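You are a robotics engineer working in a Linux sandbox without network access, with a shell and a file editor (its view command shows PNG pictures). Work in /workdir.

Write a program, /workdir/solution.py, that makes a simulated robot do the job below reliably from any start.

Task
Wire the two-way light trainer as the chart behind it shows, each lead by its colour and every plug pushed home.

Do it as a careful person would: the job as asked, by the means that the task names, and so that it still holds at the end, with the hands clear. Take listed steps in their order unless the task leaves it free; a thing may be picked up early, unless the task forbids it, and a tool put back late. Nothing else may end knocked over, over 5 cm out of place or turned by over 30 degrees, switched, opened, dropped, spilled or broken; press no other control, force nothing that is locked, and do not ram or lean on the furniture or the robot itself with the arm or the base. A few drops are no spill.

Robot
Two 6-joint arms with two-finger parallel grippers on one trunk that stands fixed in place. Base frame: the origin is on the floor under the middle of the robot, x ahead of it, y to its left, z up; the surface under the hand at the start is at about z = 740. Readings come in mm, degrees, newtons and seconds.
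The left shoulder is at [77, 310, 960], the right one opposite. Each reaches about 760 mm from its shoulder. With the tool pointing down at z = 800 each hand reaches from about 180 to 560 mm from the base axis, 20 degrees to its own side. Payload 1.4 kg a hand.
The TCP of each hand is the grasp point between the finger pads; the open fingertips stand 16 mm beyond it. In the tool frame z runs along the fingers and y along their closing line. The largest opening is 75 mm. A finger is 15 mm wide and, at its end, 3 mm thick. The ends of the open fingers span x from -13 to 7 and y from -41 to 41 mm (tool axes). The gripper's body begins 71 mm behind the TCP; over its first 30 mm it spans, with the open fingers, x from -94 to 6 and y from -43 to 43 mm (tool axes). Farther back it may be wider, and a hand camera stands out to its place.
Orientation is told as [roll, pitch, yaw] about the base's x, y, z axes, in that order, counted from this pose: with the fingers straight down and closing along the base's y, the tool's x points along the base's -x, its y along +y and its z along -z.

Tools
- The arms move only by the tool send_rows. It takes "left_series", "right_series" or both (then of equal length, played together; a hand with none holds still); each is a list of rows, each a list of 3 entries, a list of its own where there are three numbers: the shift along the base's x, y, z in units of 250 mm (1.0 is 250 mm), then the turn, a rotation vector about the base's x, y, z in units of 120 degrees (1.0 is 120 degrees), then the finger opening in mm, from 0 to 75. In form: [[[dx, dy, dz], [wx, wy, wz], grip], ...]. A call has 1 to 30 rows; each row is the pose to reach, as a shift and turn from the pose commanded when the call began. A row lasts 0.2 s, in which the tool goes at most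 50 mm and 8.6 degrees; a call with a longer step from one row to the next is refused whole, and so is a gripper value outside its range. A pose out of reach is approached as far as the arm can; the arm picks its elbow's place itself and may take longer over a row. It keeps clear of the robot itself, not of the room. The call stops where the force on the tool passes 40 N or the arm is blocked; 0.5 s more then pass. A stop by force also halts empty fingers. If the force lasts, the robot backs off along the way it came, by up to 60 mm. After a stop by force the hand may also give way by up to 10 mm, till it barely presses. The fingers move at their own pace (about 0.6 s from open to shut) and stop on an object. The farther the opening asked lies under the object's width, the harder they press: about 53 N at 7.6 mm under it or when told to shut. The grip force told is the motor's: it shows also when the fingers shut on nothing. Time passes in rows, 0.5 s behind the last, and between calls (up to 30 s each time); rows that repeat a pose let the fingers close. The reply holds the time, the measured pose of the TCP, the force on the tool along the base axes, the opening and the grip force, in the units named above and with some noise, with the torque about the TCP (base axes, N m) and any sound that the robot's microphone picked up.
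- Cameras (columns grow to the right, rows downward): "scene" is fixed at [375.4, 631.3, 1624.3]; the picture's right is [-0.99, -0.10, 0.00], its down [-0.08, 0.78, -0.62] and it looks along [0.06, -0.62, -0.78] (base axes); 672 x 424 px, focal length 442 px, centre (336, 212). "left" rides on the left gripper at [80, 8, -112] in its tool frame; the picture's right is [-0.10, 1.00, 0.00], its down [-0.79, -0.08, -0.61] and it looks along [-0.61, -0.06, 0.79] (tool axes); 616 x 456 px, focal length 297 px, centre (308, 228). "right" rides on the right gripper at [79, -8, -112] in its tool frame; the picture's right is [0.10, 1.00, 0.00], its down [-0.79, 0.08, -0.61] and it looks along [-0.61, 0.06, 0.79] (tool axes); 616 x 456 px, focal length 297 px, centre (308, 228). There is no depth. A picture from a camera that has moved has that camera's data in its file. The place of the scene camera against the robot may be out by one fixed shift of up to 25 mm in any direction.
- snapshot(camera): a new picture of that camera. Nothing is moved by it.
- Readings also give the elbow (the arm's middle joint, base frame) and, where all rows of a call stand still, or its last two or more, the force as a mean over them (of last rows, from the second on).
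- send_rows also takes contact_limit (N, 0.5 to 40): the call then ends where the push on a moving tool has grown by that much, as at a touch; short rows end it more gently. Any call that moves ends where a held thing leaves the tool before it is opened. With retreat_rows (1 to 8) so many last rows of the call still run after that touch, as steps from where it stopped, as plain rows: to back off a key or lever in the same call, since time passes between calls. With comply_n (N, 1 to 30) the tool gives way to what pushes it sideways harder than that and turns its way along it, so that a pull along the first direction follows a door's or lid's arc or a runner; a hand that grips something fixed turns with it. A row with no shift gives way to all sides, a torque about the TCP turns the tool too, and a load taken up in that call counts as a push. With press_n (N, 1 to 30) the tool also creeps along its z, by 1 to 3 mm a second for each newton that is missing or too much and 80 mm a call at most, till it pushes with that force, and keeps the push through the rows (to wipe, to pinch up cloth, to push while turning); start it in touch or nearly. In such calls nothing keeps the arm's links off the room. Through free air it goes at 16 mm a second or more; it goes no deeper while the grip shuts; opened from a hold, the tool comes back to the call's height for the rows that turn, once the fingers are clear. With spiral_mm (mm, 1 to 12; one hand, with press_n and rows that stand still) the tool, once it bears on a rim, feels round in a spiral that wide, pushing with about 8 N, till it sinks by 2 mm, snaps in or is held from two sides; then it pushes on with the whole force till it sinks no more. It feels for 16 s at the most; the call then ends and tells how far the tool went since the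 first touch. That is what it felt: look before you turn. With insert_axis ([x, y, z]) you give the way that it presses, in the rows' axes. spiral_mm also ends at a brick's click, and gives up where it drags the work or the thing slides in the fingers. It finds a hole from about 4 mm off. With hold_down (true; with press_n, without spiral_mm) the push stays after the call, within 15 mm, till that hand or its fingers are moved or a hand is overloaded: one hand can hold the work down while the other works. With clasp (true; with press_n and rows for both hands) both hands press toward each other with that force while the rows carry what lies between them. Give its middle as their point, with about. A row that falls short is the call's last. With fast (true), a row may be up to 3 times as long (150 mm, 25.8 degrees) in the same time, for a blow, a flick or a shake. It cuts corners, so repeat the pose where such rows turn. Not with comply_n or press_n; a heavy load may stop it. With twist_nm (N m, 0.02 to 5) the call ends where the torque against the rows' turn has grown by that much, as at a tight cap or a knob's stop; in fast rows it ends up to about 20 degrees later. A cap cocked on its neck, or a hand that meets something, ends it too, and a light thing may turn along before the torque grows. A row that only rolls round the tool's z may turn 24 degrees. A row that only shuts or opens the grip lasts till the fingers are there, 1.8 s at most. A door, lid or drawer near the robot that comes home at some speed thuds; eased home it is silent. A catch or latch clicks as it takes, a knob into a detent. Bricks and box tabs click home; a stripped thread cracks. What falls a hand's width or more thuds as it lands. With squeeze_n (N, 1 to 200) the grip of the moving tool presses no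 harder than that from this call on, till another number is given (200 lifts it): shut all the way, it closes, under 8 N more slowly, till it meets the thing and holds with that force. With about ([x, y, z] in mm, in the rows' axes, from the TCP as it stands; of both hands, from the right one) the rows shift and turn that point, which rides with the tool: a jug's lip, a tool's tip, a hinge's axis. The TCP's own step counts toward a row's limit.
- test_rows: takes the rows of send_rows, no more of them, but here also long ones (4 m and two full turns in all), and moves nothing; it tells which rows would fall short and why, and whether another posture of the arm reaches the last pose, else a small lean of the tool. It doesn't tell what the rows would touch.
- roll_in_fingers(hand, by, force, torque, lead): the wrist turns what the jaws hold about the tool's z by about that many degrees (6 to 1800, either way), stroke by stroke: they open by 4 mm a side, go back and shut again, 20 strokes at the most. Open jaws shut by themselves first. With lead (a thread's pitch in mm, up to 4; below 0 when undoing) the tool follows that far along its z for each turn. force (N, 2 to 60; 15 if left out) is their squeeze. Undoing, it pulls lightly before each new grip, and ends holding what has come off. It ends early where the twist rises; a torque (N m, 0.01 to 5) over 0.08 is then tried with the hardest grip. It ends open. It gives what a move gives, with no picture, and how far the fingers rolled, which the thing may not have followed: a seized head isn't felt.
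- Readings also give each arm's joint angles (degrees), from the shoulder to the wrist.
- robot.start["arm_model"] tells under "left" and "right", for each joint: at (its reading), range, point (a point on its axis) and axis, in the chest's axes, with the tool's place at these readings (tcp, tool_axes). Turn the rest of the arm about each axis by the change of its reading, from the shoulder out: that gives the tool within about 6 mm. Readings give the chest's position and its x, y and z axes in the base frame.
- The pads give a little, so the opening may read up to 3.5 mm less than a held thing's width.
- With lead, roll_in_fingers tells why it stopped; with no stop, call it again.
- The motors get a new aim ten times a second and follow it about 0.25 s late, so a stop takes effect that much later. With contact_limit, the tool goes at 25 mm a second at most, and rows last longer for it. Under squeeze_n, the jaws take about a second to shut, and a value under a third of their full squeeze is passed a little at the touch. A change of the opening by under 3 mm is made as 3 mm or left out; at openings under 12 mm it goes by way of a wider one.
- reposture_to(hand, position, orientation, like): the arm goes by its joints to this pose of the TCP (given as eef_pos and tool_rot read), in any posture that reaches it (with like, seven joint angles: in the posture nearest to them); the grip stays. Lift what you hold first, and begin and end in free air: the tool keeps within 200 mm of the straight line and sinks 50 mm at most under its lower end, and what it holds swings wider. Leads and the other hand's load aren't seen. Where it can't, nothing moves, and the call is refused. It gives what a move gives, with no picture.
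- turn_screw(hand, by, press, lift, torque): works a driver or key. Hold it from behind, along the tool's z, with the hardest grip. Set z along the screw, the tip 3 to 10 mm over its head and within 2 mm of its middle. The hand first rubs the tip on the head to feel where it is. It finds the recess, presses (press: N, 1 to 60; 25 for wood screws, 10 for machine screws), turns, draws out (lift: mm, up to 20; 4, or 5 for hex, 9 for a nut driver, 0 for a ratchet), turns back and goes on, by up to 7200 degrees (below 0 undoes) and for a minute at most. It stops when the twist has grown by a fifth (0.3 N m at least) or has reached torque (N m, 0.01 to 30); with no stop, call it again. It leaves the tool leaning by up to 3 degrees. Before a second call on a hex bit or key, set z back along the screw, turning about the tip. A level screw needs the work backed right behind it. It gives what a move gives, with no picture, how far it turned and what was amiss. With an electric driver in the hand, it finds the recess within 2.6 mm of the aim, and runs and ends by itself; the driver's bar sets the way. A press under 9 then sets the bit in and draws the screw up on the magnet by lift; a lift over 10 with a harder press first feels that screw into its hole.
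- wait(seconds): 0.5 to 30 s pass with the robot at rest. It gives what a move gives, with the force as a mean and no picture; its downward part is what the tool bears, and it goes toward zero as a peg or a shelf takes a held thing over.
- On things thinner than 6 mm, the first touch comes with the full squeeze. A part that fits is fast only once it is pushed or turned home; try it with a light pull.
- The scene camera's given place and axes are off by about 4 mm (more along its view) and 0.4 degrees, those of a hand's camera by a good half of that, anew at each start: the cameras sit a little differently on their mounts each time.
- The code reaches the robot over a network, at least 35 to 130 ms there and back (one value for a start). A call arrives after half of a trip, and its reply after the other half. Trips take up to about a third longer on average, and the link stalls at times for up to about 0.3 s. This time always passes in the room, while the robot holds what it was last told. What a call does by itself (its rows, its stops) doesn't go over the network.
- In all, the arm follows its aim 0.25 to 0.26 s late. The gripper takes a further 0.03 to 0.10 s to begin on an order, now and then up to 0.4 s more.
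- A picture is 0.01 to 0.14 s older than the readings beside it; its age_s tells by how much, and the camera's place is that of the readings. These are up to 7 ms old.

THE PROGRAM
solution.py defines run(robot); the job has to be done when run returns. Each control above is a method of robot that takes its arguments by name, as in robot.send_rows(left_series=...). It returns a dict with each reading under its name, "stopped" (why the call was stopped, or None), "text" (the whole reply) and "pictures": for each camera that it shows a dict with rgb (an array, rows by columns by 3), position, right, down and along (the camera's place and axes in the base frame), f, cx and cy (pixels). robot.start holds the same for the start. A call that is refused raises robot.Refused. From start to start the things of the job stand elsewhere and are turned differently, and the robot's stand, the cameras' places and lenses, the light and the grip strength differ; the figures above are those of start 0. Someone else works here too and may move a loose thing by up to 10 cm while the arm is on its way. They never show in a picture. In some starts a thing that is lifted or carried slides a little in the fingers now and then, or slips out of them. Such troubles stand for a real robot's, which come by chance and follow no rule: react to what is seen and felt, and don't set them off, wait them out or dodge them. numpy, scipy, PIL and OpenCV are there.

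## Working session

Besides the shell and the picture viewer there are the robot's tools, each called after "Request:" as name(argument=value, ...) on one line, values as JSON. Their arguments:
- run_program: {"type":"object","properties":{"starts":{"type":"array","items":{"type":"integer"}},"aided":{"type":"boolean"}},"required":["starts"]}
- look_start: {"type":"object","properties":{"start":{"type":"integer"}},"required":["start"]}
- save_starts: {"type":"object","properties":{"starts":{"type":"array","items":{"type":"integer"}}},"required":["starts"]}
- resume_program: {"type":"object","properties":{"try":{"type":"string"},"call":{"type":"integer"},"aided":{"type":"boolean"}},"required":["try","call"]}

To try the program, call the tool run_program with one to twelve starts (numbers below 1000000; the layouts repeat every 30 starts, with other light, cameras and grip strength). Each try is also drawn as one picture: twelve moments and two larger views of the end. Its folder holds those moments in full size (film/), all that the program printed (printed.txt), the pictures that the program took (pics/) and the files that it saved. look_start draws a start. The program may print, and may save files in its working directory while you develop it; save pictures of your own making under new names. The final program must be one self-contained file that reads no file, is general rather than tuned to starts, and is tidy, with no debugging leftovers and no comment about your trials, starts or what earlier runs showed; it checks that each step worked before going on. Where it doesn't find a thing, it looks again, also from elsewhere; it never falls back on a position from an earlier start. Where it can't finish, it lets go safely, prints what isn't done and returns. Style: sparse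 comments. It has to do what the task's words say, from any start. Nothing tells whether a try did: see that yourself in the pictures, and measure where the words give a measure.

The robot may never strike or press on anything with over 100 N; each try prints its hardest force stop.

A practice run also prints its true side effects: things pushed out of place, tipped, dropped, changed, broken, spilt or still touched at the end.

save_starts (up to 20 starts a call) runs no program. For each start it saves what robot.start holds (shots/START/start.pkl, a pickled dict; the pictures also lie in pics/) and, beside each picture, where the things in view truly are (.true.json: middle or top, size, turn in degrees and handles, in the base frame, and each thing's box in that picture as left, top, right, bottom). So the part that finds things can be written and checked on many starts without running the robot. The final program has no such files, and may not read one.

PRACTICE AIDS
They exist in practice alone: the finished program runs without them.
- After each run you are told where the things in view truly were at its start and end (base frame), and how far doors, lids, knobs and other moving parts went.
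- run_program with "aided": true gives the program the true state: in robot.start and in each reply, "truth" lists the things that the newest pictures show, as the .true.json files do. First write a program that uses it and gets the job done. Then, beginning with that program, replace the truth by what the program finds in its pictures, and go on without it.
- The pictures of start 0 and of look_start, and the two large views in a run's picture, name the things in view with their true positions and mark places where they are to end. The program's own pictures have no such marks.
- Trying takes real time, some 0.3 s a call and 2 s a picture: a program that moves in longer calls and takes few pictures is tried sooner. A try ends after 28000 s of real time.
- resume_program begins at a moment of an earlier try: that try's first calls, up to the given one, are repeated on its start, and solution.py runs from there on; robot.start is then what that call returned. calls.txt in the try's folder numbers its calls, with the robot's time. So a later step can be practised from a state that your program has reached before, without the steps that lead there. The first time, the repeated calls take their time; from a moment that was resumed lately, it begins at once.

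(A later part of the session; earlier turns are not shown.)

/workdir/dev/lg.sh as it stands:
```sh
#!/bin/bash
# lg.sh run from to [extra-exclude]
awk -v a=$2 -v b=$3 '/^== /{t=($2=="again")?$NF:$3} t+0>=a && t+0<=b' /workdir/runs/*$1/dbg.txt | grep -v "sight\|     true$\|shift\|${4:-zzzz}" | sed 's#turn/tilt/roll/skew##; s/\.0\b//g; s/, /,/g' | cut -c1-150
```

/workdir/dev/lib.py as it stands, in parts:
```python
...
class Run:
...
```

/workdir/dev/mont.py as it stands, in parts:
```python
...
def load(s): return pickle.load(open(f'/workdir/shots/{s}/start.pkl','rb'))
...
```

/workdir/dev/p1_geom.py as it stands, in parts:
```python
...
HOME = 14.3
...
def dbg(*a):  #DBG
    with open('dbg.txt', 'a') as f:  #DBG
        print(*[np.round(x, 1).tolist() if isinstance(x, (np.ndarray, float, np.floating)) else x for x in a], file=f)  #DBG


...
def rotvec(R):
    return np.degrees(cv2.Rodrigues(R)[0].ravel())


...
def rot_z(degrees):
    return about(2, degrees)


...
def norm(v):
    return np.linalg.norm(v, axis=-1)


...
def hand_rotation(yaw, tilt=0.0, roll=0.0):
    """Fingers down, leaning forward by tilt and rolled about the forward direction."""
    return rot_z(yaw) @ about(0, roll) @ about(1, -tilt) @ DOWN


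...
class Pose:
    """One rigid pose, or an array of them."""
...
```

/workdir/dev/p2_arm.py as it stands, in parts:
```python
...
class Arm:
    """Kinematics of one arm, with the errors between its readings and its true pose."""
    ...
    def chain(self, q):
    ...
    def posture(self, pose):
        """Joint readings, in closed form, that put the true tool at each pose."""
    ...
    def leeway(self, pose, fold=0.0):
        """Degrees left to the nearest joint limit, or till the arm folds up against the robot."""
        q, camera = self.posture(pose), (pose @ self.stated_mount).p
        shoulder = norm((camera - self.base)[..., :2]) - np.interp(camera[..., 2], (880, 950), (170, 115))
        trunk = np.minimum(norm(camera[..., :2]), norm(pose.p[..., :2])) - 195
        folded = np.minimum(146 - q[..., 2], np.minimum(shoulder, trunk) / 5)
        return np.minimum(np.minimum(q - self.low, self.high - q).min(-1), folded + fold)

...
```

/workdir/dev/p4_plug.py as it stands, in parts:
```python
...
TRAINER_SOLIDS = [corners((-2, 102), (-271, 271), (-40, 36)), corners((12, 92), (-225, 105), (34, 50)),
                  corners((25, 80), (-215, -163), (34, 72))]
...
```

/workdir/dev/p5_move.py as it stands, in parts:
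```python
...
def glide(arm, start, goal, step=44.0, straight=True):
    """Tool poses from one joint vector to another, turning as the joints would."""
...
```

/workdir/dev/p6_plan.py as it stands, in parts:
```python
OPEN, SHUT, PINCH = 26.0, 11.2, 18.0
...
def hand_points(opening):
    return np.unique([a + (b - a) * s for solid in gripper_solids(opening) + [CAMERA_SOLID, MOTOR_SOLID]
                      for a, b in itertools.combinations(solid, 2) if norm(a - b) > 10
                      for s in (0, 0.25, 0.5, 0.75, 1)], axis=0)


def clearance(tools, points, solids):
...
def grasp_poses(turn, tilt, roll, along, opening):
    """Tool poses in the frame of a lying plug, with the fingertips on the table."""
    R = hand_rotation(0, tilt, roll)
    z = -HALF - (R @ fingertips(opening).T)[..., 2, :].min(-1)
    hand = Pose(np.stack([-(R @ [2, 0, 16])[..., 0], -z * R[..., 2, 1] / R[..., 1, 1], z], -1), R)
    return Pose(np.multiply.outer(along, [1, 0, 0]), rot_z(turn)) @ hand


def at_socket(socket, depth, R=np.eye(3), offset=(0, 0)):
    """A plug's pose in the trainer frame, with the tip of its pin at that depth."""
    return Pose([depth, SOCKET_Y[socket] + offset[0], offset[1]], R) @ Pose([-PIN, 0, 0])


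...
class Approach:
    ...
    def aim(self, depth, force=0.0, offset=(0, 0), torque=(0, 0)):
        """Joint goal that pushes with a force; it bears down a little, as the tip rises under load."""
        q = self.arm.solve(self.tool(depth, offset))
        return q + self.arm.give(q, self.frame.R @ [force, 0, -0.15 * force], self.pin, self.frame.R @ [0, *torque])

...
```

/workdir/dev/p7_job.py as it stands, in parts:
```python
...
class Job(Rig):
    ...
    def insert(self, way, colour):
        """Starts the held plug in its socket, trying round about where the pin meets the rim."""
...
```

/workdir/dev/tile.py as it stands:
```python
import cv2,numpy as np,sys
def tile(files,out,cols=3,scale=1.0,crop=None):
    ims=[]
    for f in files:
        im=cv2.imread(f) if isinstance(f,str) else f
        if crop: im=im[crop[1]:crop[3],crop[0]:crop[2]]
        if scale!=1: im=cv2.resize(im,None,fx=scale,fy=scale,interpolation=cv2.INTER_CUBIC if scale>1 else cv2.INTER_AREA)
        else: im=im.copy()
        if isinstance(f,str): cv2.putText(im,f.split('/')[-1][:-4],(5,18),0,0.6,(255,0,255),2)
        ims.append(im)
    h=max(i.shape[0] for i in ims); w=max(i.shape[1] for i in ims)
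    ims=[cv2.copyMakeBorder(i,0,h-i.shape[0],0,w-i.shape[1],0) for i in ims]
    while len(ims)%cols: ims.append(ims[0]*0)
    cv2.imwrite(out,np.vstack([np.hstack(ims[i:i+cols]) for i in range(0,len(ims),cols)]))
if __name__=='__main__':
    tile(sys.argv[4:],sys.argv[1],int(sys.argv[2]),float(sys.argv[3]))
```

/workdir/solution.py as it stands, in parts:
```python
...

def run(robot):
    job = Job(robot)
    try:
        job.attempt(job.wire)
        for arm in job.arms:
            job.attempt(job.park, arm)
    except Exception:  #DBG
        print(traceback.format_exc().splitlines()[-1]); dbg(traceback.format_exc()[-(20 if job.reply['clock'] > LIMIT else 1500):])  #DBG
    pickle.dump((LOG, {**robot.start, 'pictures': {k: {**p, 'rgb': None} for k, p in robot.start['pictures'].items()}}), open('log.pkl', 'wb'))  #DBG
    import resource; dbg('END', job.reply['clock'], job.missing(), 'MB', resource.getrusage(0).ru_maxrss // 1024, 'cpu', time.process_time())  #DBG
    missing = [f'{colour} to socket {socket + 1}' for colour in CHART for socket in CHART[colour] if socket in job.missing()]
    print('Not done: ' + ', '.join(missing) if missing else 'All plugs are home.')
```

```bash
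cd /workdir/dev; for s in 9 17; do echo "--- $s"; ./lg.sh 020_start$s 0 400 "scan\|film\|push\|eased\|File\|   ~\|    self\|Trace\|snap\|calib" | head -90; done
```

```text
--- 9
== blue 78.6 []
 plan blue 1 right 4.9 4.9 0 [-59.7,-79.2] 108.1  0 25 -8 -10 True
    crept 2 [-1.6,0.5,-0.5]
  touch [-0.7,-1.1,-3.4] gap -3.6 F [-0.9,-1,5.3]
    crept 2 [0.7,0.2,-0.7]
  touch [-0.2,0.8,-2.1] gap -2.2 F [-0.3,-1.1,6.4]
  grip 11
  lifted 26 11 stray 0
   hold [5.9,0.9,-0.4] 116
   hold [0.2,0.2,-0.2] 98
  seen [-16.3,0.5,2.6] [([-42.3,-5.3,0.6],-1,91)]
    crept 4 [0.3,-0.5,-0.7]
   met (0,0) [5.7,-0.1,-0.7] F [-4.6,-2,-0]
   tried [14.9,-0.3,-0.1] F [-10.6,1,0.4]
== blue 137.5 [1]
 plan blue 10 right 3.6 3.6 0 [-32,-48.3] -8.8  0 34 0 0 True
    crept 2 [0.4,-0.6,-0.7]
  touch [-0.8,1,-1.6] gap -1.6 F [-4.5,-1.2,9.6]
  grip 11
  lifted 30 10.7 stray 0
   hold [1.5,0.4,0.1] 109
   hold [0.4,0.1,0.1] 104
  seen [-17.4,1.3,4.8] [([-50.9,-3.7,2.8],-1,89)]
    crept 4 [0.8,0.1,0.1]
   met (0,0) [4,-0.5,-0.8] F [-6.5,0.8,4.1]
   tried [15.3,0.5,2.2] F [-11.3,0.4,0.8]
== black 186.8 [1,10]
 plan black 6 right 2.9 2.9 0 [109.8,-348.5] 55.1  0 25 -8 0 True
  !! lag [-0.4,-0.6,3.5,-2.3,-0.4,-0.4] q [-21.5,62,42.8,63.3,65.5,-76] F [0.7,0.1,1.2]
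    crept 3 [-1.9,1.3,-2.9]
  touch [-0.3,2.5,-2.1] gap -1.8 F [-1.2,0.1,2.8]
  grip 11.3
  lifted 36 11.3 stray 0
   hold [5.7,0.7,-0.1] 85
  landing 0.4 [-114,203] 89.8
  !! lag [0.2,1.5,-4,1.5,0.9,-0.5] q [54.1,18.8,67.1,27.7,86.6,-0.8] F [-0.8,-1.1,-0.5]
  !! lag [-0.8,3,-2.7,1.5,-0.7,-0.8] q [24.7,25.4,118.5,14.7,98.3,22.1] F [-0.6,-0.4,0.8]
   hold [0.5,0,-0.2] 76
  seen [-19,2.3,12] [([-49,-2.7,9.8],-1,92)]
    crept 2 [-1.5,0.6,-0.2]
   met (0,0) [6.9,-0.4,-0.3] F [-5,-1.7,0.9]
   tried [15.3,-0.1,0.6] F [-12.8,1.1,0.9]
== black 257.4 [1,6,10]
 plan black 4 right 0 0 0 [-119.1,125.2] 69.9  0 25 0 0 True
  SETBACK the lead is not where it was
== black 266.1 [1,6,10]
 plan black 4 right 16.2 16.2 6.800000190734863 [-119.1,125.7] 69.3  0 25 8 -10 True
  SETBACK the lead is not where it was
== black 275.3 [1,6,10]
 plan black 4 right 2.9 2.9 25.200000762939453 [-191.9,-53.9] 95.3  0 25 8 0 True
 tug 39.1 left [-154.3,58.8] [-85.7,73.6] [-139.6,8.8] -129.8
    crept 2 [-0.1,0.3,1.6]
  touch [-0.4,1,-0.1] gap 2.1 F [-0.5,0.1,5.2]
  grip 2.6
== black 302.4 [1,6,10]
 plan black 4 right 0 0 0.8999999761581421 [-80.2,136.8] 76.9  0 25 0 0 True
    crept 2 [0.7,2.4,0.7]
  touch [-0.3,0.8,0.7] gap 0.7 F [-1.3,-1.7,7.5]
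  grip 11
  lifted 48 11 stray 0
   hold [1.3,0.4,-0.9] 83
^^^^^^
TimeoutError

END 330.3 [0,2,3,4,5,7,8,9,11] MB 169 cpu 32
--- 17
  !! lag [0,2.5,-3.8,2.2,0.5,0.1] q [20.2,58.4,35.1,80.1,99.8,65.8] F [-4.4,-1.8,-0.2]
  !! lag [0.1,-1.2,3.6,-1.3,0.5,0.3] q [6.6,63.2,25.7,82.4,98.5,52] F [-3.3,-0.3,0.4]
  !! lag [0.3,1.5,-3.8,1.8,-0.7,0.9] q [-72.2,55.4,43.9,80,91.9,-26.8] F [-2.6,3.7,-0.7]
== blue 35.9 []
 plan blue 1 right 6.1 6.1 0 [-100.4,-74] 88.2  0 25 8 0 True
    crept 2 [1.4,-0.3,0.4]
  touch [0.2,0.7,0.1] gap 0.1 F [-3.4,-0.8,13.6]
  grip 11.2
  lifted 14 11.2 stray 0
   hold [1.7,0.2,0.9] 111
   hold [0.1,-0,0.4] 104
  seen [-17.4,-3.8,1.6] [([-32.8,0.9,1.9],0,91)]
    crept 2 [1.3,0.1,0.6]
   met (0,0) [6,-1.1,-1.1] F [-3.4,-0.9,-0.1]
   tried [14.8,-1.8,-0.3] F [-10.5,0,-0.7]
== blue 83.3 [1]
 plan blue 10 right 47.1 22.1 0 [-31.5,-69.4] -21.3  0 34 0 -20 False
    crept 4 [-1.2,0.6,0.6]
  touch [1.2,0.5,-0.4] gap -0.4 F [-2.5,4.8,13.4]
  grip 11.2
  lifted 18 10.8 stray 0
   hold [2.7,0.8,-0.3] 100
  rest 10 [-56,90,0]
    crept 2 [-2,0.1,-0.8]
== blue 117.7 [1]
 plan blue 10 right 7.2 0 0 [-54.4,92.5] 0.8  0 25 0 0 True
    crept 2 [0.4,0.4,2.5]
  touch [0.1,0.4,-0.8] gap -0.8 F [-4.1,1.4,10.8]
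  grip 11.2
  lifted 21 11.2 stray 0
   hold [2.6,0.3,1] 111
  !! lag [-0.1,4.1,0.1,-4.7,-0.3,0.1] q [-56.1,-1,151.7,2.9,86.5,-9.2] F [-0.3,0.7,1.5]
   hold [0.5,0.2,-0.6] 97
  seen [-20.8,1.1,11.6] [([-36.7,2.7,10.4],0,89)]
  !! lag [0.6,5.9,-2.1,-3.4,0.5,0.8] q [-56.1,-1,151.7,2.9,86.4,-9.3] F [-0.7,0.6,0.4]
  !! lag [0.8,11.2,-3.6,-7.3,0.6,1.2] q [-56.1,-1,151.7,2.9,86.4,-9.3] F [-1.3,1.2,0.5]
  setback with plug: the hand is held back
  rest 15.3 [-56,-144,-80]
  !! caught [-0.7,7.9,-1,-7.1,-0.4,0.1] F [-1.8,0.4,-0.9]
  SETBACK a lead is caught
== blue 153.8 [1]
  !! lag [-3,5,0.1,-4.2,-1.4,-3] q [3.6,16.6,98.2,62.7,92.5,49.7] F [-2.1,0.1,-0.3]
  SETBACK the hand is held back
== blue 157.7 [1]
  !! lag [-3.1,5.2,1.4,-5.1,-1.2,-2.6] q [3.8,16.4,97,63.7,92.3,49.3] F [-0.7,-0.5,0.9]
  SETBACK the hand is held back
== blue 160 [1]
  !! lag [-3.2,5,0.9,-4.7,-1.3,-2.4] q [3.8,16.6,97.4,63.2,92.4,49] F [-1.5,1,-0.1]
  SETBACK the hand is held back
== blue 162.4 [1]
  !! lag [-2.9,5.2,1,-4.9,-1.3,-2.3] q [3.6,16.5,97.3,63.5,92.4,49] F [-0.6,1,-0.4]
  SETBACK the hand is held back
== blue 164.7 [1]
  !! lag [-3,5.3,0.8,-4.5,-1.3,-2.3] q [3.6,16.4,97.5,63.1,92.4,48.9] F [-0.5,0.7,0]
  SETBACK the hand is held back
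== blue 167 [1]
  !! lag [-2.7,5,0.6,-4,-1.2,-2] q [3.3,16.7,97.7,62.5,92.3,48.7] F [-0.8,-0.6,-0.2]
  SETBACK the hand is held back
== black 169.3 [1]
  !! lag [-2.2,4.5,-0.5,-3.4,-1.2,-1.6] q [9.2,25.8,86.1,66,92.4,54.6] F [-3.5,-1.1,-0.9]
  !! lag [-0.4,3.3,-3.8,1.7,-0.3,-0.7] q [-65,44.6,60.1,72.5,91.4,-18.7] F [-1,3.6,-0.2]
 plan black 4 right 6.3 6.3 0 [100.5,-311.3] 88  0 34 0 -10 True
    crept 2 [-1.1,0.3,1.7]
  touch [0.6,-1,3] gap 2.9 F [-0.6,-0.6,5.9]
  grip 11.2
  lifted 27 11.2 stray 0
   hold [-0.3,0,-0.3] 72
  landing 10.1 [-66,-107] -73.9
   hold [-0,0,0.3] 82
  seen [-18.3,-3.2,-3.4] [([-33.8,1.9,-2.2],0,89)]
    crept 4 [-0.8,-1.5,-0.1]
   met (0,0) [7,-0.4,-0.2] F [-2.7,-0.6,-0.1]
   tried [14.7,-0.7,1.1] F [-9.6,-0.2,-2.5]
== black 237.8 [1,4]
 plan black 6 right 10.6 6.6 6.400000095367432 [-125.4,-82.6] -68.8  0 25 -8 0 True
    crept 2 [-1.2,1.5,0.4]
  touch [-1.1,2.5,-0.1] gap -0 F [-1.1,2.3,14]
  grip 11.2
  lifted 31 11.2 stray 0
   hold [2.5,0.7,-1.7] 80
   hold [-0.1,0.1,-0.5] 81
  seen [-19,-2.8,-3] [([-35.3,2.4,-1.3],-97,91)]
    crept 2 [0.2,0.8,0.3]
   met (0,0) [7.4,-0.3,-1.8] F [-1.2,0.1,-1.1]
   tried [17.2,-0.2,-0.9] F [-9.9,0.2,-1]
END 286.9 [0,2,3,5,7,8,9,10,11] MB 212 cpu 21.1
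```

```bash
cd /workdir/dev; cat lib.py | head -40; python3 - <<'E'
import pickle,numpy as np
np.set_printoptions(precision=1,suppress=True,linewidth=170)
L,st=pickle.load(open('../runs/020_start17/log.pkl','rb'))
for i,(k,e) in enumerate(L):
    if k=='move' and 136<e['clock']<158: print(i,e['clock'],e['by'][-3:],e['n'],'q',e['q'],'lag',e['cmd']-e['q'],e['text'][:100])
E
sed -n 88,104p ../runs/020_start17/calls.txt | cut -c1-200; cat t_fold.py | head -30
```

```text
import json,sys,os,glob
PARTS=[p for p in sorted(os.listdir('/workdir/dev')) if p[0]=='p' and p[1].isdigit() and p.endswith('.py')]
for _p in PARTS: exec(compile(open('/workdir/dev/'+_p).read(),'/workdir/dev/'+_p,'exec'))
np.set_printoptions(precision=1,suppress=True,linewidth=170)
def dbg(*a): pass
class Run:
    def __init__(s,name):
        s.dir=glob.glob(f'/workdir/runs/*{name}')[-1]
        s.log,s.start=pickle.load(open(s.dir+'/log.pkl','rb'))
        s.snaps={e['n']:e for t,e in s.log if t=='snap'}
        s.files=sorted((f for f in glob.glob(s.dir+'/pics/*.png') if not f.split('/')[-1].startswith('000') and 'scene' not in f),key=lambda f:int(f.split('/')[-1].split('_')[0]))
        s.arms={x:Arm(s.start,x) for x in SIDES}
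    def view(s,n,final=False):
        import copy
        e=s.snaps[n]; a=copy.copy(s.arms[e['side']]); a.errors=e['errors']; a.mount_shift=e['shift']; a.opening=e['opening']; a.q=e['q']
        v=View(a,{**e['picture'],'rgb':cv2.imread(s.files[n-1])[...,::-1].copy()}); v.truth=e['truth']; v.n=n; v.entry=e
        v.trainer=Pose(e['place'][:3],rot_z(e['place'][3])); return v
    def sheet(s,ns,cols=3,scale=0.8,out='/workdir/dev/t.png'):
        ims=[]
        for n in ns:
            im=cv2.imread(s.files[n-1])[::-1,::-1].copy(); cv2.putText(im,str(n),(5,22),0,0.8,(255,0,255),2); ims.append(im)
        tile(ims,out,cols,scale)
def zoomed(v,cam,centre,half=60,z=5):
    u,w=cam.project(np.array(centre,float))
    M=np.array([[z,0,(half-u)*z],[0,z,(half-w)*z]])
    im=cv2.warpAffine(np.ascontiguousarray(v.rgb[...,::-1]),M,(2*half*z,2*half*z),flags=cv2.INTER_CUBIC)
    return im,Camera(cam.pose,cam.f*z,cam.centre*z+M[:,2])
def outline(im,cam,solids,pose,col):
    for s in solids: cv2.polylines(im,[cv2.convexHull((cam.project(pose(s))*16).astype(np.int32))],True,col,1,cv2.LINE_AA,4)
from tile import tile
96 136.9 ['bring', 'carry', 'tow'] 2 q [-36.5  -6.2 138.2  35.6  93.8  10.5] lag [-0.7 -1.   0.6  0.1 -1.1 -0.3] 
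97 137.9 ['bring', 'carry', 'tow'] 2 q [-49.2  -8.4 139.6  35.2  88.5 -10.5] lag [-0.7 -0.2  0.3 -0.3 -0.5 -0.5] 
98 138.6 ['bring', 'carry', 'tow'] 1 q [-55.8  -8.7 140.   34.6  86.4 -21.3] lag [-0.4 -0.1  0.1 -0.1 -0.8 -0.4] 
99 140.0 ['plug_in', 'insert', 'tow'] 4 q [-56.4  -5.1 152.    5.8  86.4  -9.9] lag [-0.4  1.   0.7 -1.4 -0.4  0.2] 
100 140.8 ['plug_in', 'insert', 'tow'] 1 q [-56.3  -3.5 152.8   3.5  86.4  -9.7] lag [-0.4  4.5  1.1 -5.3 -0.3  0.2] 
101 141.7 ['move', 'go', 'drive'] 2 q [-56.1  -1.  151.7   2.9  86.5  -9.2] lag [-0.1  4.1  0.1 -4.7 -0.3  0.1] 
103 142.8 ['creep', 'go', 'drive'] 6 q [-56.1  -1.  151.7   2.9  86.4  -9.3] lag [ 0.6  5.9 -2.1 -3.4  0.5  0.8] 
104 143.6 ['creep', 'go', 'drive'] 6 q [-56.1  -1.  151.7   2.9  86.4  -9.3] lag [ 0.8 11.2 -3.6 -7.3  0.6  1.2] 
105 144.3 ['creep', 'go', 'drive'] 1 q [-56.7 -11.9 152.4  11.6  86.2 -10.3] lag [ 0.6 10.8 -0.7 -8.6  0.2  1.1] 
106 146.2 ['plug_in', 'lay_down', 'tow'] 5 q [-49.4  -6.7 143.9  25.8  98.8  29.7] lag [-0.1  9.4 -2.2 -6.4 -0.3  0.8] 
107 147.8 ['plug_in', 'lay_down', 'tow'] 5 q [-39.1  -3.4 136.9  40.6 112.2  72.9] lag [-0.7  7.9 -1.  -7.1 -0.4  0.1] 
108 149.4 ['lay_down', 'tow', 'drive'] 5 q [-48.8  -6.2 142.8  26.9  99.5  30.5] lag [-0.7  8.8 -1.1 -7.6 -1.  -0. ] 
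109 150.9 ['attempt', 'recover', 'drive'] 5 q [-55.5   4.8 144.6  24.7  96.4  53.5] lag [-0.  10.7 -2.6 -6.9 -1.3  1.2] 
110 151.9 ['attempt', 'recover', 'set_grip'] 1 q [-55.5   5.5 144.6  24.7  96.3  53.6] lag [-0.  10.  -2.6 -6.9 -1.2  1.2] 
111 153.8 ['attempt', 'recover', 'drive'] 7 q [-55.4 -14.2 130.2  59.2  96.7  53.1] lag [-0.2  5.7  1.  -7.1 -0.4  0.5] 
112 156.2 ['move', 'go', 'drive'] 9 q [ 3.6 16.6 98.2 62.7 92.5 49.7] lag [-3.   5.   0.1 -4.2 -1.4 -3. ] 
113 157.0 ['move', 'go', 'drive'] 1 q [ 6.7 14.1 96.5 67.8 93.2 52. ] lag [-3.   2.6  1.7 -5.1 -0.7 -2.4] 
114 157.7 ['attempt', 'recover', 'drive'] 1 q [ 6.7 14.2 96.4 67.9 93.2 52.1] lag [-3.1  2.5  1.8 -5.2 -0.6 -2.4] 
88 127.8 s send_rows
89 129.2 s send_rows
90 130.5 s send_rows
91 130.6 s snapshot
92 131.9 s send_rows
93 133.1 s send_rows
94 134.1 s send_rows
95 135.0 s send_rows
96 136.0 s send_rows
97 136.9 s send_rows
98 137.9 s send_rows
99 138.6 s send_rows
100 140.0 s send_rows
101 140.8 s send_rows
102 141.7 s send_rows
103 141.8 s snapshot
104 142.8 s send_rows
from lib import *
TR=pickle.load(open('trainers2.pkl','rb'))
for s in range(30):
    st=pickle.load(open(f'../shots/{s}/start.pkl','rb'))
    arms=[Arm(st,x) for x in SIDES]; tr=Pose(TR[s][0],rot_z(TR[s][1]))
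    print(s, np.round(TR[s][0][:2]), round(TR[s][1]), [tr.inv()(a.base)[:2].round().tolist() for a in arms])
```

```bash
cd /workdir/dev; python3 - <<'E'
import pickle,numpy as np
L,st=pickle.load(open('../runs/020_start17/log.pkl','rb'))
pl=[e for k,e in L if k=='snap'][-1]['place']; print(pl)
open('/tmp/x.py','w').write(f'''
def run(robot):
    r0 = robot.snapshot(camera='right')
    st = dict(robot.start); st.setdefault('arm_model', {st['arm_model']!r}); st['pictures'] = r0['pictures']
    st.setdefault('chest position', {list(st['chest position'])!r})
    arm = Arm(st, 'right'); tr = Pose({list(map(float,pl[:3]))}, rot_z({pl[3]}))
    def rows(poses): return [[((p.p - arm.aim.p) / 250).tolist(), (rotvec(p.R @ arm.aim.R.T) / 120).tolist(), 0.0] for p in poses]
    first = True
    for socket in (9, 10, 11):
        for tilt in (34, 25, 16, 6):
            out = []
            for depth in (14, -14, -30):
                pose = tr @ at_socket(socket, depth) @ grasp_poses(0, tilt, 0, -3, SHUT)
                r = robot.test_rows(right_series=rows([pose]))
                t = r['text'] if isinstance(r, dict) else str(r)
                out.append((arm.posture(pose)[1:4].round().tolist(), round(float(arm.leeway(pose))), t[:60].replace('\\n', ' ')))
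                if 'short' in t and first and socket == 10 and depth < 0: dbg(t); first = False
            dbg(socket, tilt, *out)
    pose = tr @ at_socket(10, -30) @ grasp_poses(0, 25, 0, -3, SHUT)
    r = robot.send_rows(right_series=rows(glide(arm, arm.q, arm.posture(pose), step=29)))
    dbg(r['text']); dbg(list(r), r['stopped'])
''')
E
cat p1_geom.py p2_arm.py p3_face.py p4_plug.py p5_move.py p6_plan.py /tmp/x.py > ../solution.py; python3 -m py_compile ../solution.py
```

```text
[ 379.67389249 -413.70198924  780.43969234  -44.97240063]
```

Request:
resume_program(try="020_start17", call=99, aided=true)

```text
start 17: the program ran to its end; ended at 142 s after 38 calls; force stops 0; side effects: tw blue lead b is still touched; picture: runs/021_start17/film.png
truly, at the start (base frame, mm): brown patch lead middle [743.0, -177.0, 743.0]; brown plug middle [691.0, -269.0, 746.0], turned 138.0 degrees; brown plug middle [657.0, -238.0, 746.0], turned 138.0 degrees; black patch lead middle [151.0, -754.0, 743.0]; black plug middle [211.0, -667.0, 746.0], turned -48.0 degrees; black plug middle [242.0, -702.0, 746.0], turned -48.0 degrees; grey patch lead middle [623.0, -79.0, 743.0]; grey plug middle [627.0, -185.0, 746.0], turned 169.0 degrees; grey plug middle [581.0, -176.0, 746.0], turned 169.0 degrees; orange patch lead middle [82.0, -694.0, 743.0]; orange plug middle [148.0, -613.0, 746.0], turned -52.0 degrees; orange plug middle [177.0, -649.0, 746.0], turned -52.0 degrees; blue patch lead middle [175.0, -515.0, 742.0]; blue plug middle [271.0, -393.0, 746.0], turned -47.0 degrees; blue plug middle [302.0, -426.0, 746.0], turned -47.0 degrees; green patch lead middle [622.0, -143.0, 745.0]
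truly, at the end (base frame, mm): brown patch lead middle [743.0, -177.0, 743.0]; brown plug middle [691.0, -269.0, 746.0], turned 138.0 degrees; brown plug middle [657.0, -238.0, 746.0], turned 138.0 degrees; black patch lead middle [151.0, -754.0, 743.0]; black plug middle [211.0, -667.0, 746.0], turned -48.0 degrees; black plug middle [242.0, -702.0, 746.0], turned -48.0 degrees; grey patch lead middle [623.0, -79.0, 743.0]; grey plug middle [627.0, -185.0, 746.0], turned 169.0 degrees; grey plug middle [581.0, -176.0, 746.0], turned 169.0 degrees; orange patch lead middle [82.0, -694.0, 743.0]; orange plug middle [148.0, -613.0, 746.0], turned -52.0 degrees; orange plug middle [177.0, -649.0, 746.0], turned -52.0 degrees; blue patch lead middle [296.0, -315.0, 759.0]; blue plug middle [517.0, -279.0, 780.0], turned -135.0 degrees; blue plug middle [215.0, -505.0, 789.0], turned -131.0 degrees; green patch lead middle [622.0, -143.0, 745.0]
```

```bash
cd /workdir/runs; sed 's/, /,/g; s/\.0\b//g' 021_start17/dbg.txt | cut -c1-420
```

```text
9 34 ([4,155,-13],-9,'right hand would fall short: row 1 (row 1: the arm would mee') ([-2,161,-13],-15,'right hand would fall short: row 1 (row 1: the arm would mee') ([-6,165,-13],-19,'right hand would fall short: row 1 (row 1: the arm would mee')
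9 25 ([8,146,1],-2,'right hand would fall short: row 1 (row 1: the arm would mee') ([3,152,1],-7,'right hand would fall short: row 1 (row 1: the arm would mee') ([-1,155,1],-10,'right hand would fall short: row 1 (row 1: the arm would mee')
9 16 ([14,136,14],1,'every row is in reach') ([9,142,13],-4,'every row is in reach') ([6,146,12],-7,'every row is in reach')
9 6 ([22,124,28],7,'every row is in reach') ([17,131,26],2,'every row is in reach') ([14,135,24],-1,'every row is in reach')
right hand would fall short: row 1 (row 1: the arm would meet the robot's body; short by 23 mm and 6 degrees; no clear posture reaches the last pose from here; it does with the tool turned by [11,11,0] degrees about the base axes)
10 34 ([5,154,-12],-8,'right hand would fall short: row 1 (row 1: the arm would mee') ([-1,160,-12],-14,'right hand would fall short: row 1 (row 1: the arm would mee') ([-5,163,-12],-17,'right hand would fall short: row 1 (row 1: the arm would mee')
10 25 ([9,145,2],0,'right hand would fall short: row 1 (row 1: the arm would mee') ([3,151,1],-5,'right hand would fall short: row 1 (row 1: the arm would mee') ([0,154,1],-8,'right hand would fall short: row 1 (row 1: the arm would mee')
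10 16 ([15,135,15],3,'every row is in reach') ([10,141,13],-3,'every row is in reach') ([7,145,13],-6,'every row is in reach')
10 6 ([23,123,28],9,'every row is in reach') ([18,130,26],3,'every row is in reach') ([15,134,25],0,'every row is in reach')
11 34 ([7,152,-11],-6,'every row is in reach') ([1,157,-11],-11,'right hand would fall short: row 1 (row 1: the arm would mee') ([-2,160,-10],-14,'right hand would fall short: row 1 (row 1: the arm would mee')
11 25 ([10,142,3],3,'every row is in reach') ([5,148,2],-2,'every row is in reach') ([2,152,2],-6,'right hand would fall short: row 1 (row 1: the arm would mee')
11 16 ([16,133,16],5,'every row is in reach') ([11,139,14],0,'every row is in reach') ([9,143,14],-2,'every row is in reach')
11 6 ([24,121,29],11,'every row is in reach') ([19,128,27],6,'every row is in reach') ([16,132,25],3,'every row is in reach')
clock: 141.6
left_eef_pos: [253.8,433.6,1009.5]
left_tool_rot: [0.3,-0.3,34.3]
left_ft_force: [1,1.4,1.2]
left_ft_torque: [0,-0.04,0.01]
left_opening: 75
left_grasp_force: 0.1
left_joint angles: [-34.3,1.6,0,96.2,81.9,90.3,0]
left_elbow: [82.9,315.2,1224.1]
right_eef_pos: [196.9,-498.2,803.9]
right_tool_rot: [-0.8,-24.6,-42.6]
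right_ft_force: [1.2,0,-0.5]
right_ft_torque: [0,0.06,0.01]
right_opening: 10.8
right_grasp_force: 59.7
right_joint angles: [-56.5,-2.7,0,152.8,5.7,85,-12.7]
right_elbow: [63.8,-306,1224.1]
right hand out of reach,approached as far as the arm can: row 3 (row 3: the arm would meet the robot's body; short by 9 mm and 2 degrees)
right joints allow a turn about the tool's z of: [130,-90]
chest position: [0.2,-0.1,960.1]
chest axes: [[1,0,0],[0,1,0],[0,0,1]]
['stopped','text','clock','left_eef_pos','left_tool_rot','left_ft_force','left_ft_torque','left_opening','left_grasp_force','left_joint angles','left_elbow','right_eef_pos','right_tool_rot','right_ft_force','right_ft_torque','right_opening','right_grasp_force','right_joint angles','right_elbow','right hand out of reach,approached as far as the arm can',"right joints allow a turn about the tool's z of",'chest position
```

```bash
cd /workdir/dev; cat > /tmp/f.py <<'E'
import sys; sys.path.insert(0,'/workdir/dev')
from lib import *
r=Run('020_start17'); arm=r.arms['right']; tr=Pose([379.7,-413.7,780.4],rot_z(-45))
ok={(9,34):'000',(9,25):'000',(9,16):'111',(9,6):'111',(10,34):'000',(10,25):'000',(10,16):'111',(10,6):'111',(11,34):'100',(11,25):'110',(11,16):'111',(11,6):'111'}
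print(arm.base, arm.wrist, arm.drop)
for (s,t),v in ok.items():
  if t in (6,): continue
  for d,o in zip((14,-14,-30),v):
    pose=tr@at_socket(s,d)@grasp_poses(0,t,0,-3,SHUT); q=arm.posture(pose); _,_,pts=arm.chain(q)
    f=lambda p: (round(norm((p-arm.base)[:2])),round(p[2]))
    print(s,t,d,o,q[:4].round(),'cam',f((pose@arm.stated_mount).p),'j4',f(pts[3]),'wrist',f(pose(arm.wrist)),'body',f(pose([-94,0,-100])))
E
python3 /tmp/f.py
```

```text
[  60.2 -300.1  919.2] [ -44.    -0.  -166.3] 74.00365818268483
9 34 14 0 [-47.   4. 155. -13.] cam (151, 840) j4 (181, 1016) wrist (223, 955) body (301, 928)
9 34 -14 0 [-47.  -2. 161. -13.] cam (123, 840) j4 (153, 1016) wrist (195, 955) body (273, 928)
9 34 -30 0 [-47.  -6. 165. -13.] cam (107, 840) j4 (137, 1016) wrist (179, 955) body (257, 928)
9 25 14 0 [-47.   8. 146.   1.] cam (162, 860) j4 (220, 1029) wrist (251, 962) body (324, 923)
9 25 -14 0 [-47.   3. 152.   1.] cam (135, 860) j4 (192, 1029) wrist (223, 962) body (296, 923)
9 25 -30 0 [-47.  -1. 155.   1.] cam (119, 860) j4 (176, 1029) wrist (207, 962) body (280, 923)
9 16 14 1 [-47.  14. 136.  14.] cam (177, 877) j4 (260, 1035) wrist (280, 964) body (347, 914)
9 16 -14 1 [-47.   9. 142.  13.] cam (149, 877) j4 (232, 1035) wrist (252, 964) body (319, 914)
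9 16 -30 1 [-47.   6. 146.  12.] cam (133, 877) j4 (216, 1035) wrist (236, 964) body (303, 914)
10 34 14 0 [-56.   5. 154. -12.] cam (159, 840) j4 (186, 1016) wrist (227, 955) body (304, 928)
10 34 -14 0 [-58.  -1. 160. -12.] cam (133, 840) j4 (159, 1016) wrist (199, 955) body (276, 928)
10 34 -30 0 [-59.  -5. 163. -12.] cam (118, 840) j4 (143, 1017) wrist (184, 955) body (261, 928)
10 25 14 0 [-55.   9. 145.   2.] cam (170, 860) j4 (224, 1029) wrist (255, 962) body (327, 923)
10 25 -14 0 [-56.   3. 151.   1.] cam (143, 860) j4 (196, 1029) wrist (227, 962) body (299, 923)
10 25 -30 0 [-57.   0. 154.   1.] cam (129, 860) j4 (181, 1029) wrist (211, 962) body (284, 923)
10 16 14 1 [-54.  15. 135.  15.] cam (184, 877) j4 (263, 1035) wrist (284, 964) body (349, 914)
10 16 -14 1 [-55.  10. 141.  13.] cam (157, 877) j4 (236, 1035) wrist (256, 964) body (321, 914)
10 16 -30 1 [-55.   7. 145.  13.] cam (142, 877) j4 (220, 1035) wrist (240, 964) body (306, 914)
11 34 14 1 [-65.   6. 152. -11.] cam (174, 840) j4 (197, 1017) wrist (236, 955) body (311, 928)
11 34 -14 0 [-67.   1. 157. -11.] cam (151, 840) j4 (171, 1017) wrist (210, 955) body (284, 928)
11 34 -30 0 [-69.  -2. 161. -10.] cam (138, 840) j4 (156, 1018) wrist (195, 955) body (269, 928)
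11 25 14 1 [-63.  10. 142.   3.] cam (184, 860) j4 (233, 1029) wrist (263, 962) body (334, 923)
11 25 -14 1 [-65.   5. 148.   2.] cam (160, 860) j4 (207, 1029) wrist (237, 962) body (307, 923)
11 25 -30 0 [-66.   2. 152.   2.] cam (147, 860) j4 (192, 1029) wrist (222, 962) body (291, 923)
11 16 14 1 [-61.  16. 133.  16.] cam (197, 877) j4 (272, 1035) wrist (291, 964) body (356, 914)
11 16 -14 1 [-62.  11. 139.  14.] cam (172, 877) j4 (245, 1035) wrist (264, 964) body (328, 914)
11 16 -30 1 [-64.   9. 143.  14.] cam (159, 877) j4 (230, 1035) wrist (249, 964) body (313, 914)
```

```bash
cd /workdir/dev; cat > /tmp/x.py <<'E'

def run(robot):
    arm = Arm(robot.start, 'right')
    def rows(poses): return [[((p.p - arm.aim.p) / 250).tolist(), (rotvec(p.R @ arm.aim.R.T) / 120).tolist(), 26.0] for p in poses]
    for tilt, yaw, ys in ((20, 0, (0, -100, -200, -300, -400, -430, -460)), (5, 0, (0, -300)), (20, -45, (-400, -430, -460)), (20, 70, (-100, -300))):
        for y in ys:
            out = []
            for z in (820, 860, 880, 920, 970):
                lo, hi, why = 0, 320, ''
                for _ in range(6):
                    x = (lo + hi) / 2
                    R = hand_rotation(yaw, tilt)
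                    pose = Pose([x, y, z] - R @ arm.stated_mount.p, R)
                    t = robot.test_rows(right_series=rows([Pose(pose.p * [0, 1, 1] + [420, 0, 0], R), pose]))['text']
                    if 'row 2' in t or 'rows' in t[:45]: lo, why = x, 'B' if 'body' in t else 'J'
                    else: hi = x
                pose = Pose([hi, y, z] - R @ arm.stated_mount.p, R)
                out.append(f'{z}:{hi:.0f}{why}(L{arm.leeway(pose):.0f},q{arm.posture(pose)[2]:.0f})')
            dbg(tilt, yaw, y, *out)
E
cat p1_geom.py p2_arm.py /tmp/x.py > ../solution.py; python3 -m py_compile ../solution.py
```

```text
(no output)
```

Request:
run_program(starts=[17], aided=true)

```text
start 17: the program ran to its end; ended at 20 s after 420 calls; force stops 0; side effects: none; picture: runs/022_start17/film.png
truly, at the start (base frame, mm): brown patch lead middle [743.0, -177.0, 743.0]; brown plug middle [691.0, -269.0, 746.0], turned 138.0 degrees; brown plug middle [657.0, -238.0, 746.0], turned 138.0 degrees; black patch lead middle [151.0, -754.0, 743.0]; black plug middle [211.0, -667.0, 746.0], turned -48.0 degrees; black plug middle [242.0, -702.0, 746.0], turned -48.0 degrees; grey patch lead middle [623.0, -79.0, 743.0]; grey plug middle [627.0, -185.0, 746.0], turned 169.0 degrees; grey plug middle [581.0, -176.0, 746.0], turned 169.0 degrees; orange patch lead middle [82.0, -694.0, 743.0]; orange plug middle [148.0, -613.0, 746.0], turned -52.0 degrees; orange plug middle [177.0, -649.0, 746.0], turned -52.0 degrees; blue patch lead middle [175.0, -515.0, 742.0]; blue plug middle [271.0, -393.0, 746.0], turned -47.0 degrees; blue plug middle [302.0, -426.0, 746.0], turned -47.0 degrees; green patch lead middle [622.0, -143.0, 745.0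]
truly, at the end (base frame, mm): brown patch lead middle [743.0, -177.0, 743.0]; brown plug middle [691.0, -269.0, 746.0], turned 138.0 degrees; brown plug middle [657.0, -238.0, 746.0], turned 138.0 degrees; black patch lead middle [151.0, -754.0, 743.0]; black plug middle [211.0, -667.0, 746.0], turned -48.0 degrees; black plug middle [242.0, -702.0, 746.0], turned -48.0 degrees; grey patch lead middle [623.0, -79.0, 743.0]; grey plug middle [627.0, -185.0, 746.0], turned 169.0 degrees; grey plug middle [581.0, -176.0, 746.0], turned 169.0 degrees; orange patch lead middle [82.0, -694.0, 743.0]; orange plug middle [148.0, -613.0, 746.0], turned -52.0 degrees; orange plug middle [177.0, -649.0, 746.0], turned -52.0 degrees; blue patch lead middle [175.0, -515.0, 742.0]; blue plug middle [271.0, -393.0, 746.0], turned -47.0 degrees; blue plug middle [302.0, -426.0, 746.0], turned -47.0 degrees; green patch lead middle [622.0, -143.0, 745.0]
```

```bash
cd /workdir/runs; cat 022_start17/dbg.txt
```

```text
20 0 0 820:185B(L-2,q110) 860:170B(L-5,q110) 880:75B(L-24,q120) 920:60B(L-27,q117) 970:10B(L-37,q112)
20 0 -100 820:185B(L3,q131) 860:175B(L1,q131) 880:70B(L-15,q143) 920:60B(L-16,q139) 970:5(L-19,q134)
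20 0 -200 820:190B(L-1,q146) 860:180B(L-3,q146) 880:105B(L-12,q157) 920:60B(L-10,q156) 970:20B(L-12,q149)
20 0 -300 820:190B(L-8,q152) 860:180B(L-10,q152) 880:130B(L-20,q161) 920:140B(L-12,q153) 970:150B(L-5,q142)
20 0 -400 820:190B(L-2,q148) 860:185B(L-2,q147) 880:105B(L-13,q159) 920:65B(L-12,q158) 970:35B(L-15,q150)
20 0 -430 820:190B(L2,q144) 860:185B(L2,q143) 880:80B(L-13,q159) 920:65B(L-8,q154) 970:5(L-9,q147)
20 0 -460 820:85B(L-12,q158) 860:85B(L-9,q155) 880:75B(L-8,q154) 920:65B(L-4,q150) 970:5(L-1,q143)
5 0 0 820:185B(L-2,q103) 860:170B(L-5,q105) 880:90B(L-21,q116) 920:85B(L-22,q114) 970:80B(L-23,q109)
5 0 -300 820:190B(L-8,q143) 860:175B(L-11,q146) 880:125B(L-21,q156) 920:145B(L-11,q148) 970:145B(L-6,q141)
20 -45 -400 820:190B(L-1,q144) 860:180B(L-3,q144) 880:100B(L-12,q154) 920:55B(L-8,q153) 970:5(L-2,q145)
20 -45 -430 820:190B(L3,q139) 860:180B(L1,q139) 880:5(L-8,q154) 920:5(L-3,q149) 970:5(L5,q140)
20 -45 -460 820:5(L-6,q152) 860:5(L-3,q149) 880:5(L-2,q148) 920:5(L3,q143) 970:5(L11,q135)
20 70 -100 820:200B(L6,q124) 860:200B(L6,q123) 880:195B(L5,q122) 920:180B(L2,q120) 970:20B(L-29,q121)
20 70 -300 820:200B(L-13,q159) 860:200B(L-11,q157) 880:200B(L-9,q155) 920:180B(L-7,q153) 970:130B(L-12,q149)
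```

```bash
cd /workdir/dev; cat > /tmp/f.py <<'E'
import sys; sys.path.insert(0,'/workdir/dev')
from lib import *
TR=pickle.load(open('trainers2.pkl','rb')); print([(s,*np.round(TR[s][0][:2]).astype(int).tolist(),round(TR[s][1])) for s in range(30)])
r=Run('020_start17'); arm=r.arms['right']; tr=Pose([379.7,-413.7,780.4],rot_z(-45))
for t in (6,10,13,16,20,25):
  print(t,[ (a, clearance((at_socket(10,HOME)@grasp_poses(0,t,0,a,SHUT))[None],hand_points(SHUT),TRAINER_SOLIDS).round(1)[0]) for a in (-3,-7,-10)], [(tr@at_socket(s,-14)@grasp_poses(0,t,0,-7,SHUT)@arm.stated_mount).p.round() for s in (7,8,10)])
E
python3 /tmp/f.py; grep -n "FOLD\|fold" p[1-9]*_*.py | cut -c1-170
```

```text
[(0, 468, -73, 1), (1, 514, -164, 0), (2, 516, -18, 0), (3, 526, -109, 0), (4, 471, -173, 0), (5, 438, -11, -4), (6, 469, -70, 0), (7, 469, 36, 0), (8, 490, -86, 1), (9, 472, -128, 0), (10, 472, -16, 0), (11, 517, -69, -1), (12, 469, -119, 0), (13, 524, 25, 1), (14, 518, -22, 0), (15, 530, -49, -2), (16, 473, -64, 0), (17, 388, -418, -45), (18, 518, -122, 0), (19, 469, -75, -1), (20, 470, -113, -1), (21, 469, 25, 0), (22, 519, -120, 0), (23, 491, -81, 1), (24, 469, 33, 0), (25, 468, 126, -1), (26, 521, -119, 0), (27, 556, -104, -1), (28, 474, -111, 0), (29, 469, 24, 0)]
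6 [(-3, np.float64(-8.4)), (-7, np.float64(-4.4)), (-10, np.float64(-2.9))] [array([ 228., -363.,  894.]), array([ 203., -389.,  894.]), array([ 139., -452.,  894.])]
10 [(-3, np.float64(-4.2)), (-7, np.float64(-1.3)), (-10, np.float64(1.2))] [array([ 222., -358.,  888.]), array([ 197., -383.,  888.]), array([ 133., -447.,  888.])]
13 [(-3, np.float64(-0.9)), (-7, np.float64(0.4)), (-10, np.float64(3.3))] [array([ 218., -353.,  883.]), array([ 193., -379.,  883.]), array([ 129., -443.,  883.])]
16 [(-3, np.float64(1.6)), (-7, np.float64(3.0)), (-10, np.float64(5.7))] [array([ 214., -350.,  877.]), array([ 189., -375.,  877.]), array([ 125., -439.,  877.])]
20 [(-3, np.float64(3.5)), (-7, np.float64(6.3)), (-10, np.float64(9.1))] [array([ 210., -345.,  870.]), array([ 184., -370.,  870.]), array([ 121., -434.,  870.])]
25 [(-3, np.float64(7.2)), (-7, np.float64(10.5)), (-10, np.float64(13.2))] [array([ 204., -339.,  860.]), array([ 179., -365.,  860.]), array([ 115., -428.,  860.])]
p2_arm.py:131:    def leeway(self, pose, fold=0.0):
p2_arm.py:132:        """Degrees left to the nearest joint limit, or till the arm folds up against the robot."""
p2_arm.py:136:        folded = np.minimum(146 - q[..., 2], np.minimum(shoulder, trunk) / 5)
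p2_arm.py:137:        return np.minimum(np.minimum(q - self.low, self.high - q).min(-1), folded + fold)
p2_arm.py:146:    def near(self, p, yaw, tilt=25.0, roll=0.0, fold=0.0):
p2_arm.py:151:        cost = np.abs(DETOURS) @ [0.7, 1, 1] + 100 * np.maximum(0, 3 - self.leeway(poses, fold))
p2_arm.py:154:    def over(self, tool, height, fold=0.0):
p2_arm.py:155:        return self.near(np.r_[tool.p[:2], height], *hand_angles(tool.R), fold)
p6_plan.py:7:FOLD = 17.0
p6_plan.py:108:            leeway = np.minimum(arm.leeway(self.trainer @ home, FOLD + 4), arm.leeway(self.trainer @ before, FOLD - 7) + 7)
p7_job.py:46:        return [arm.solve(pose) for pose in [tool.moved([0, 0, 25])] if arm.leeway(pose, FOLD) > 0] + [arm.over(tool, height)]
p7_job.py:355:        self.tow(arm, arm.over(above, above.p[2], FOLD), way.aim(-STANDOFF - 10))
```

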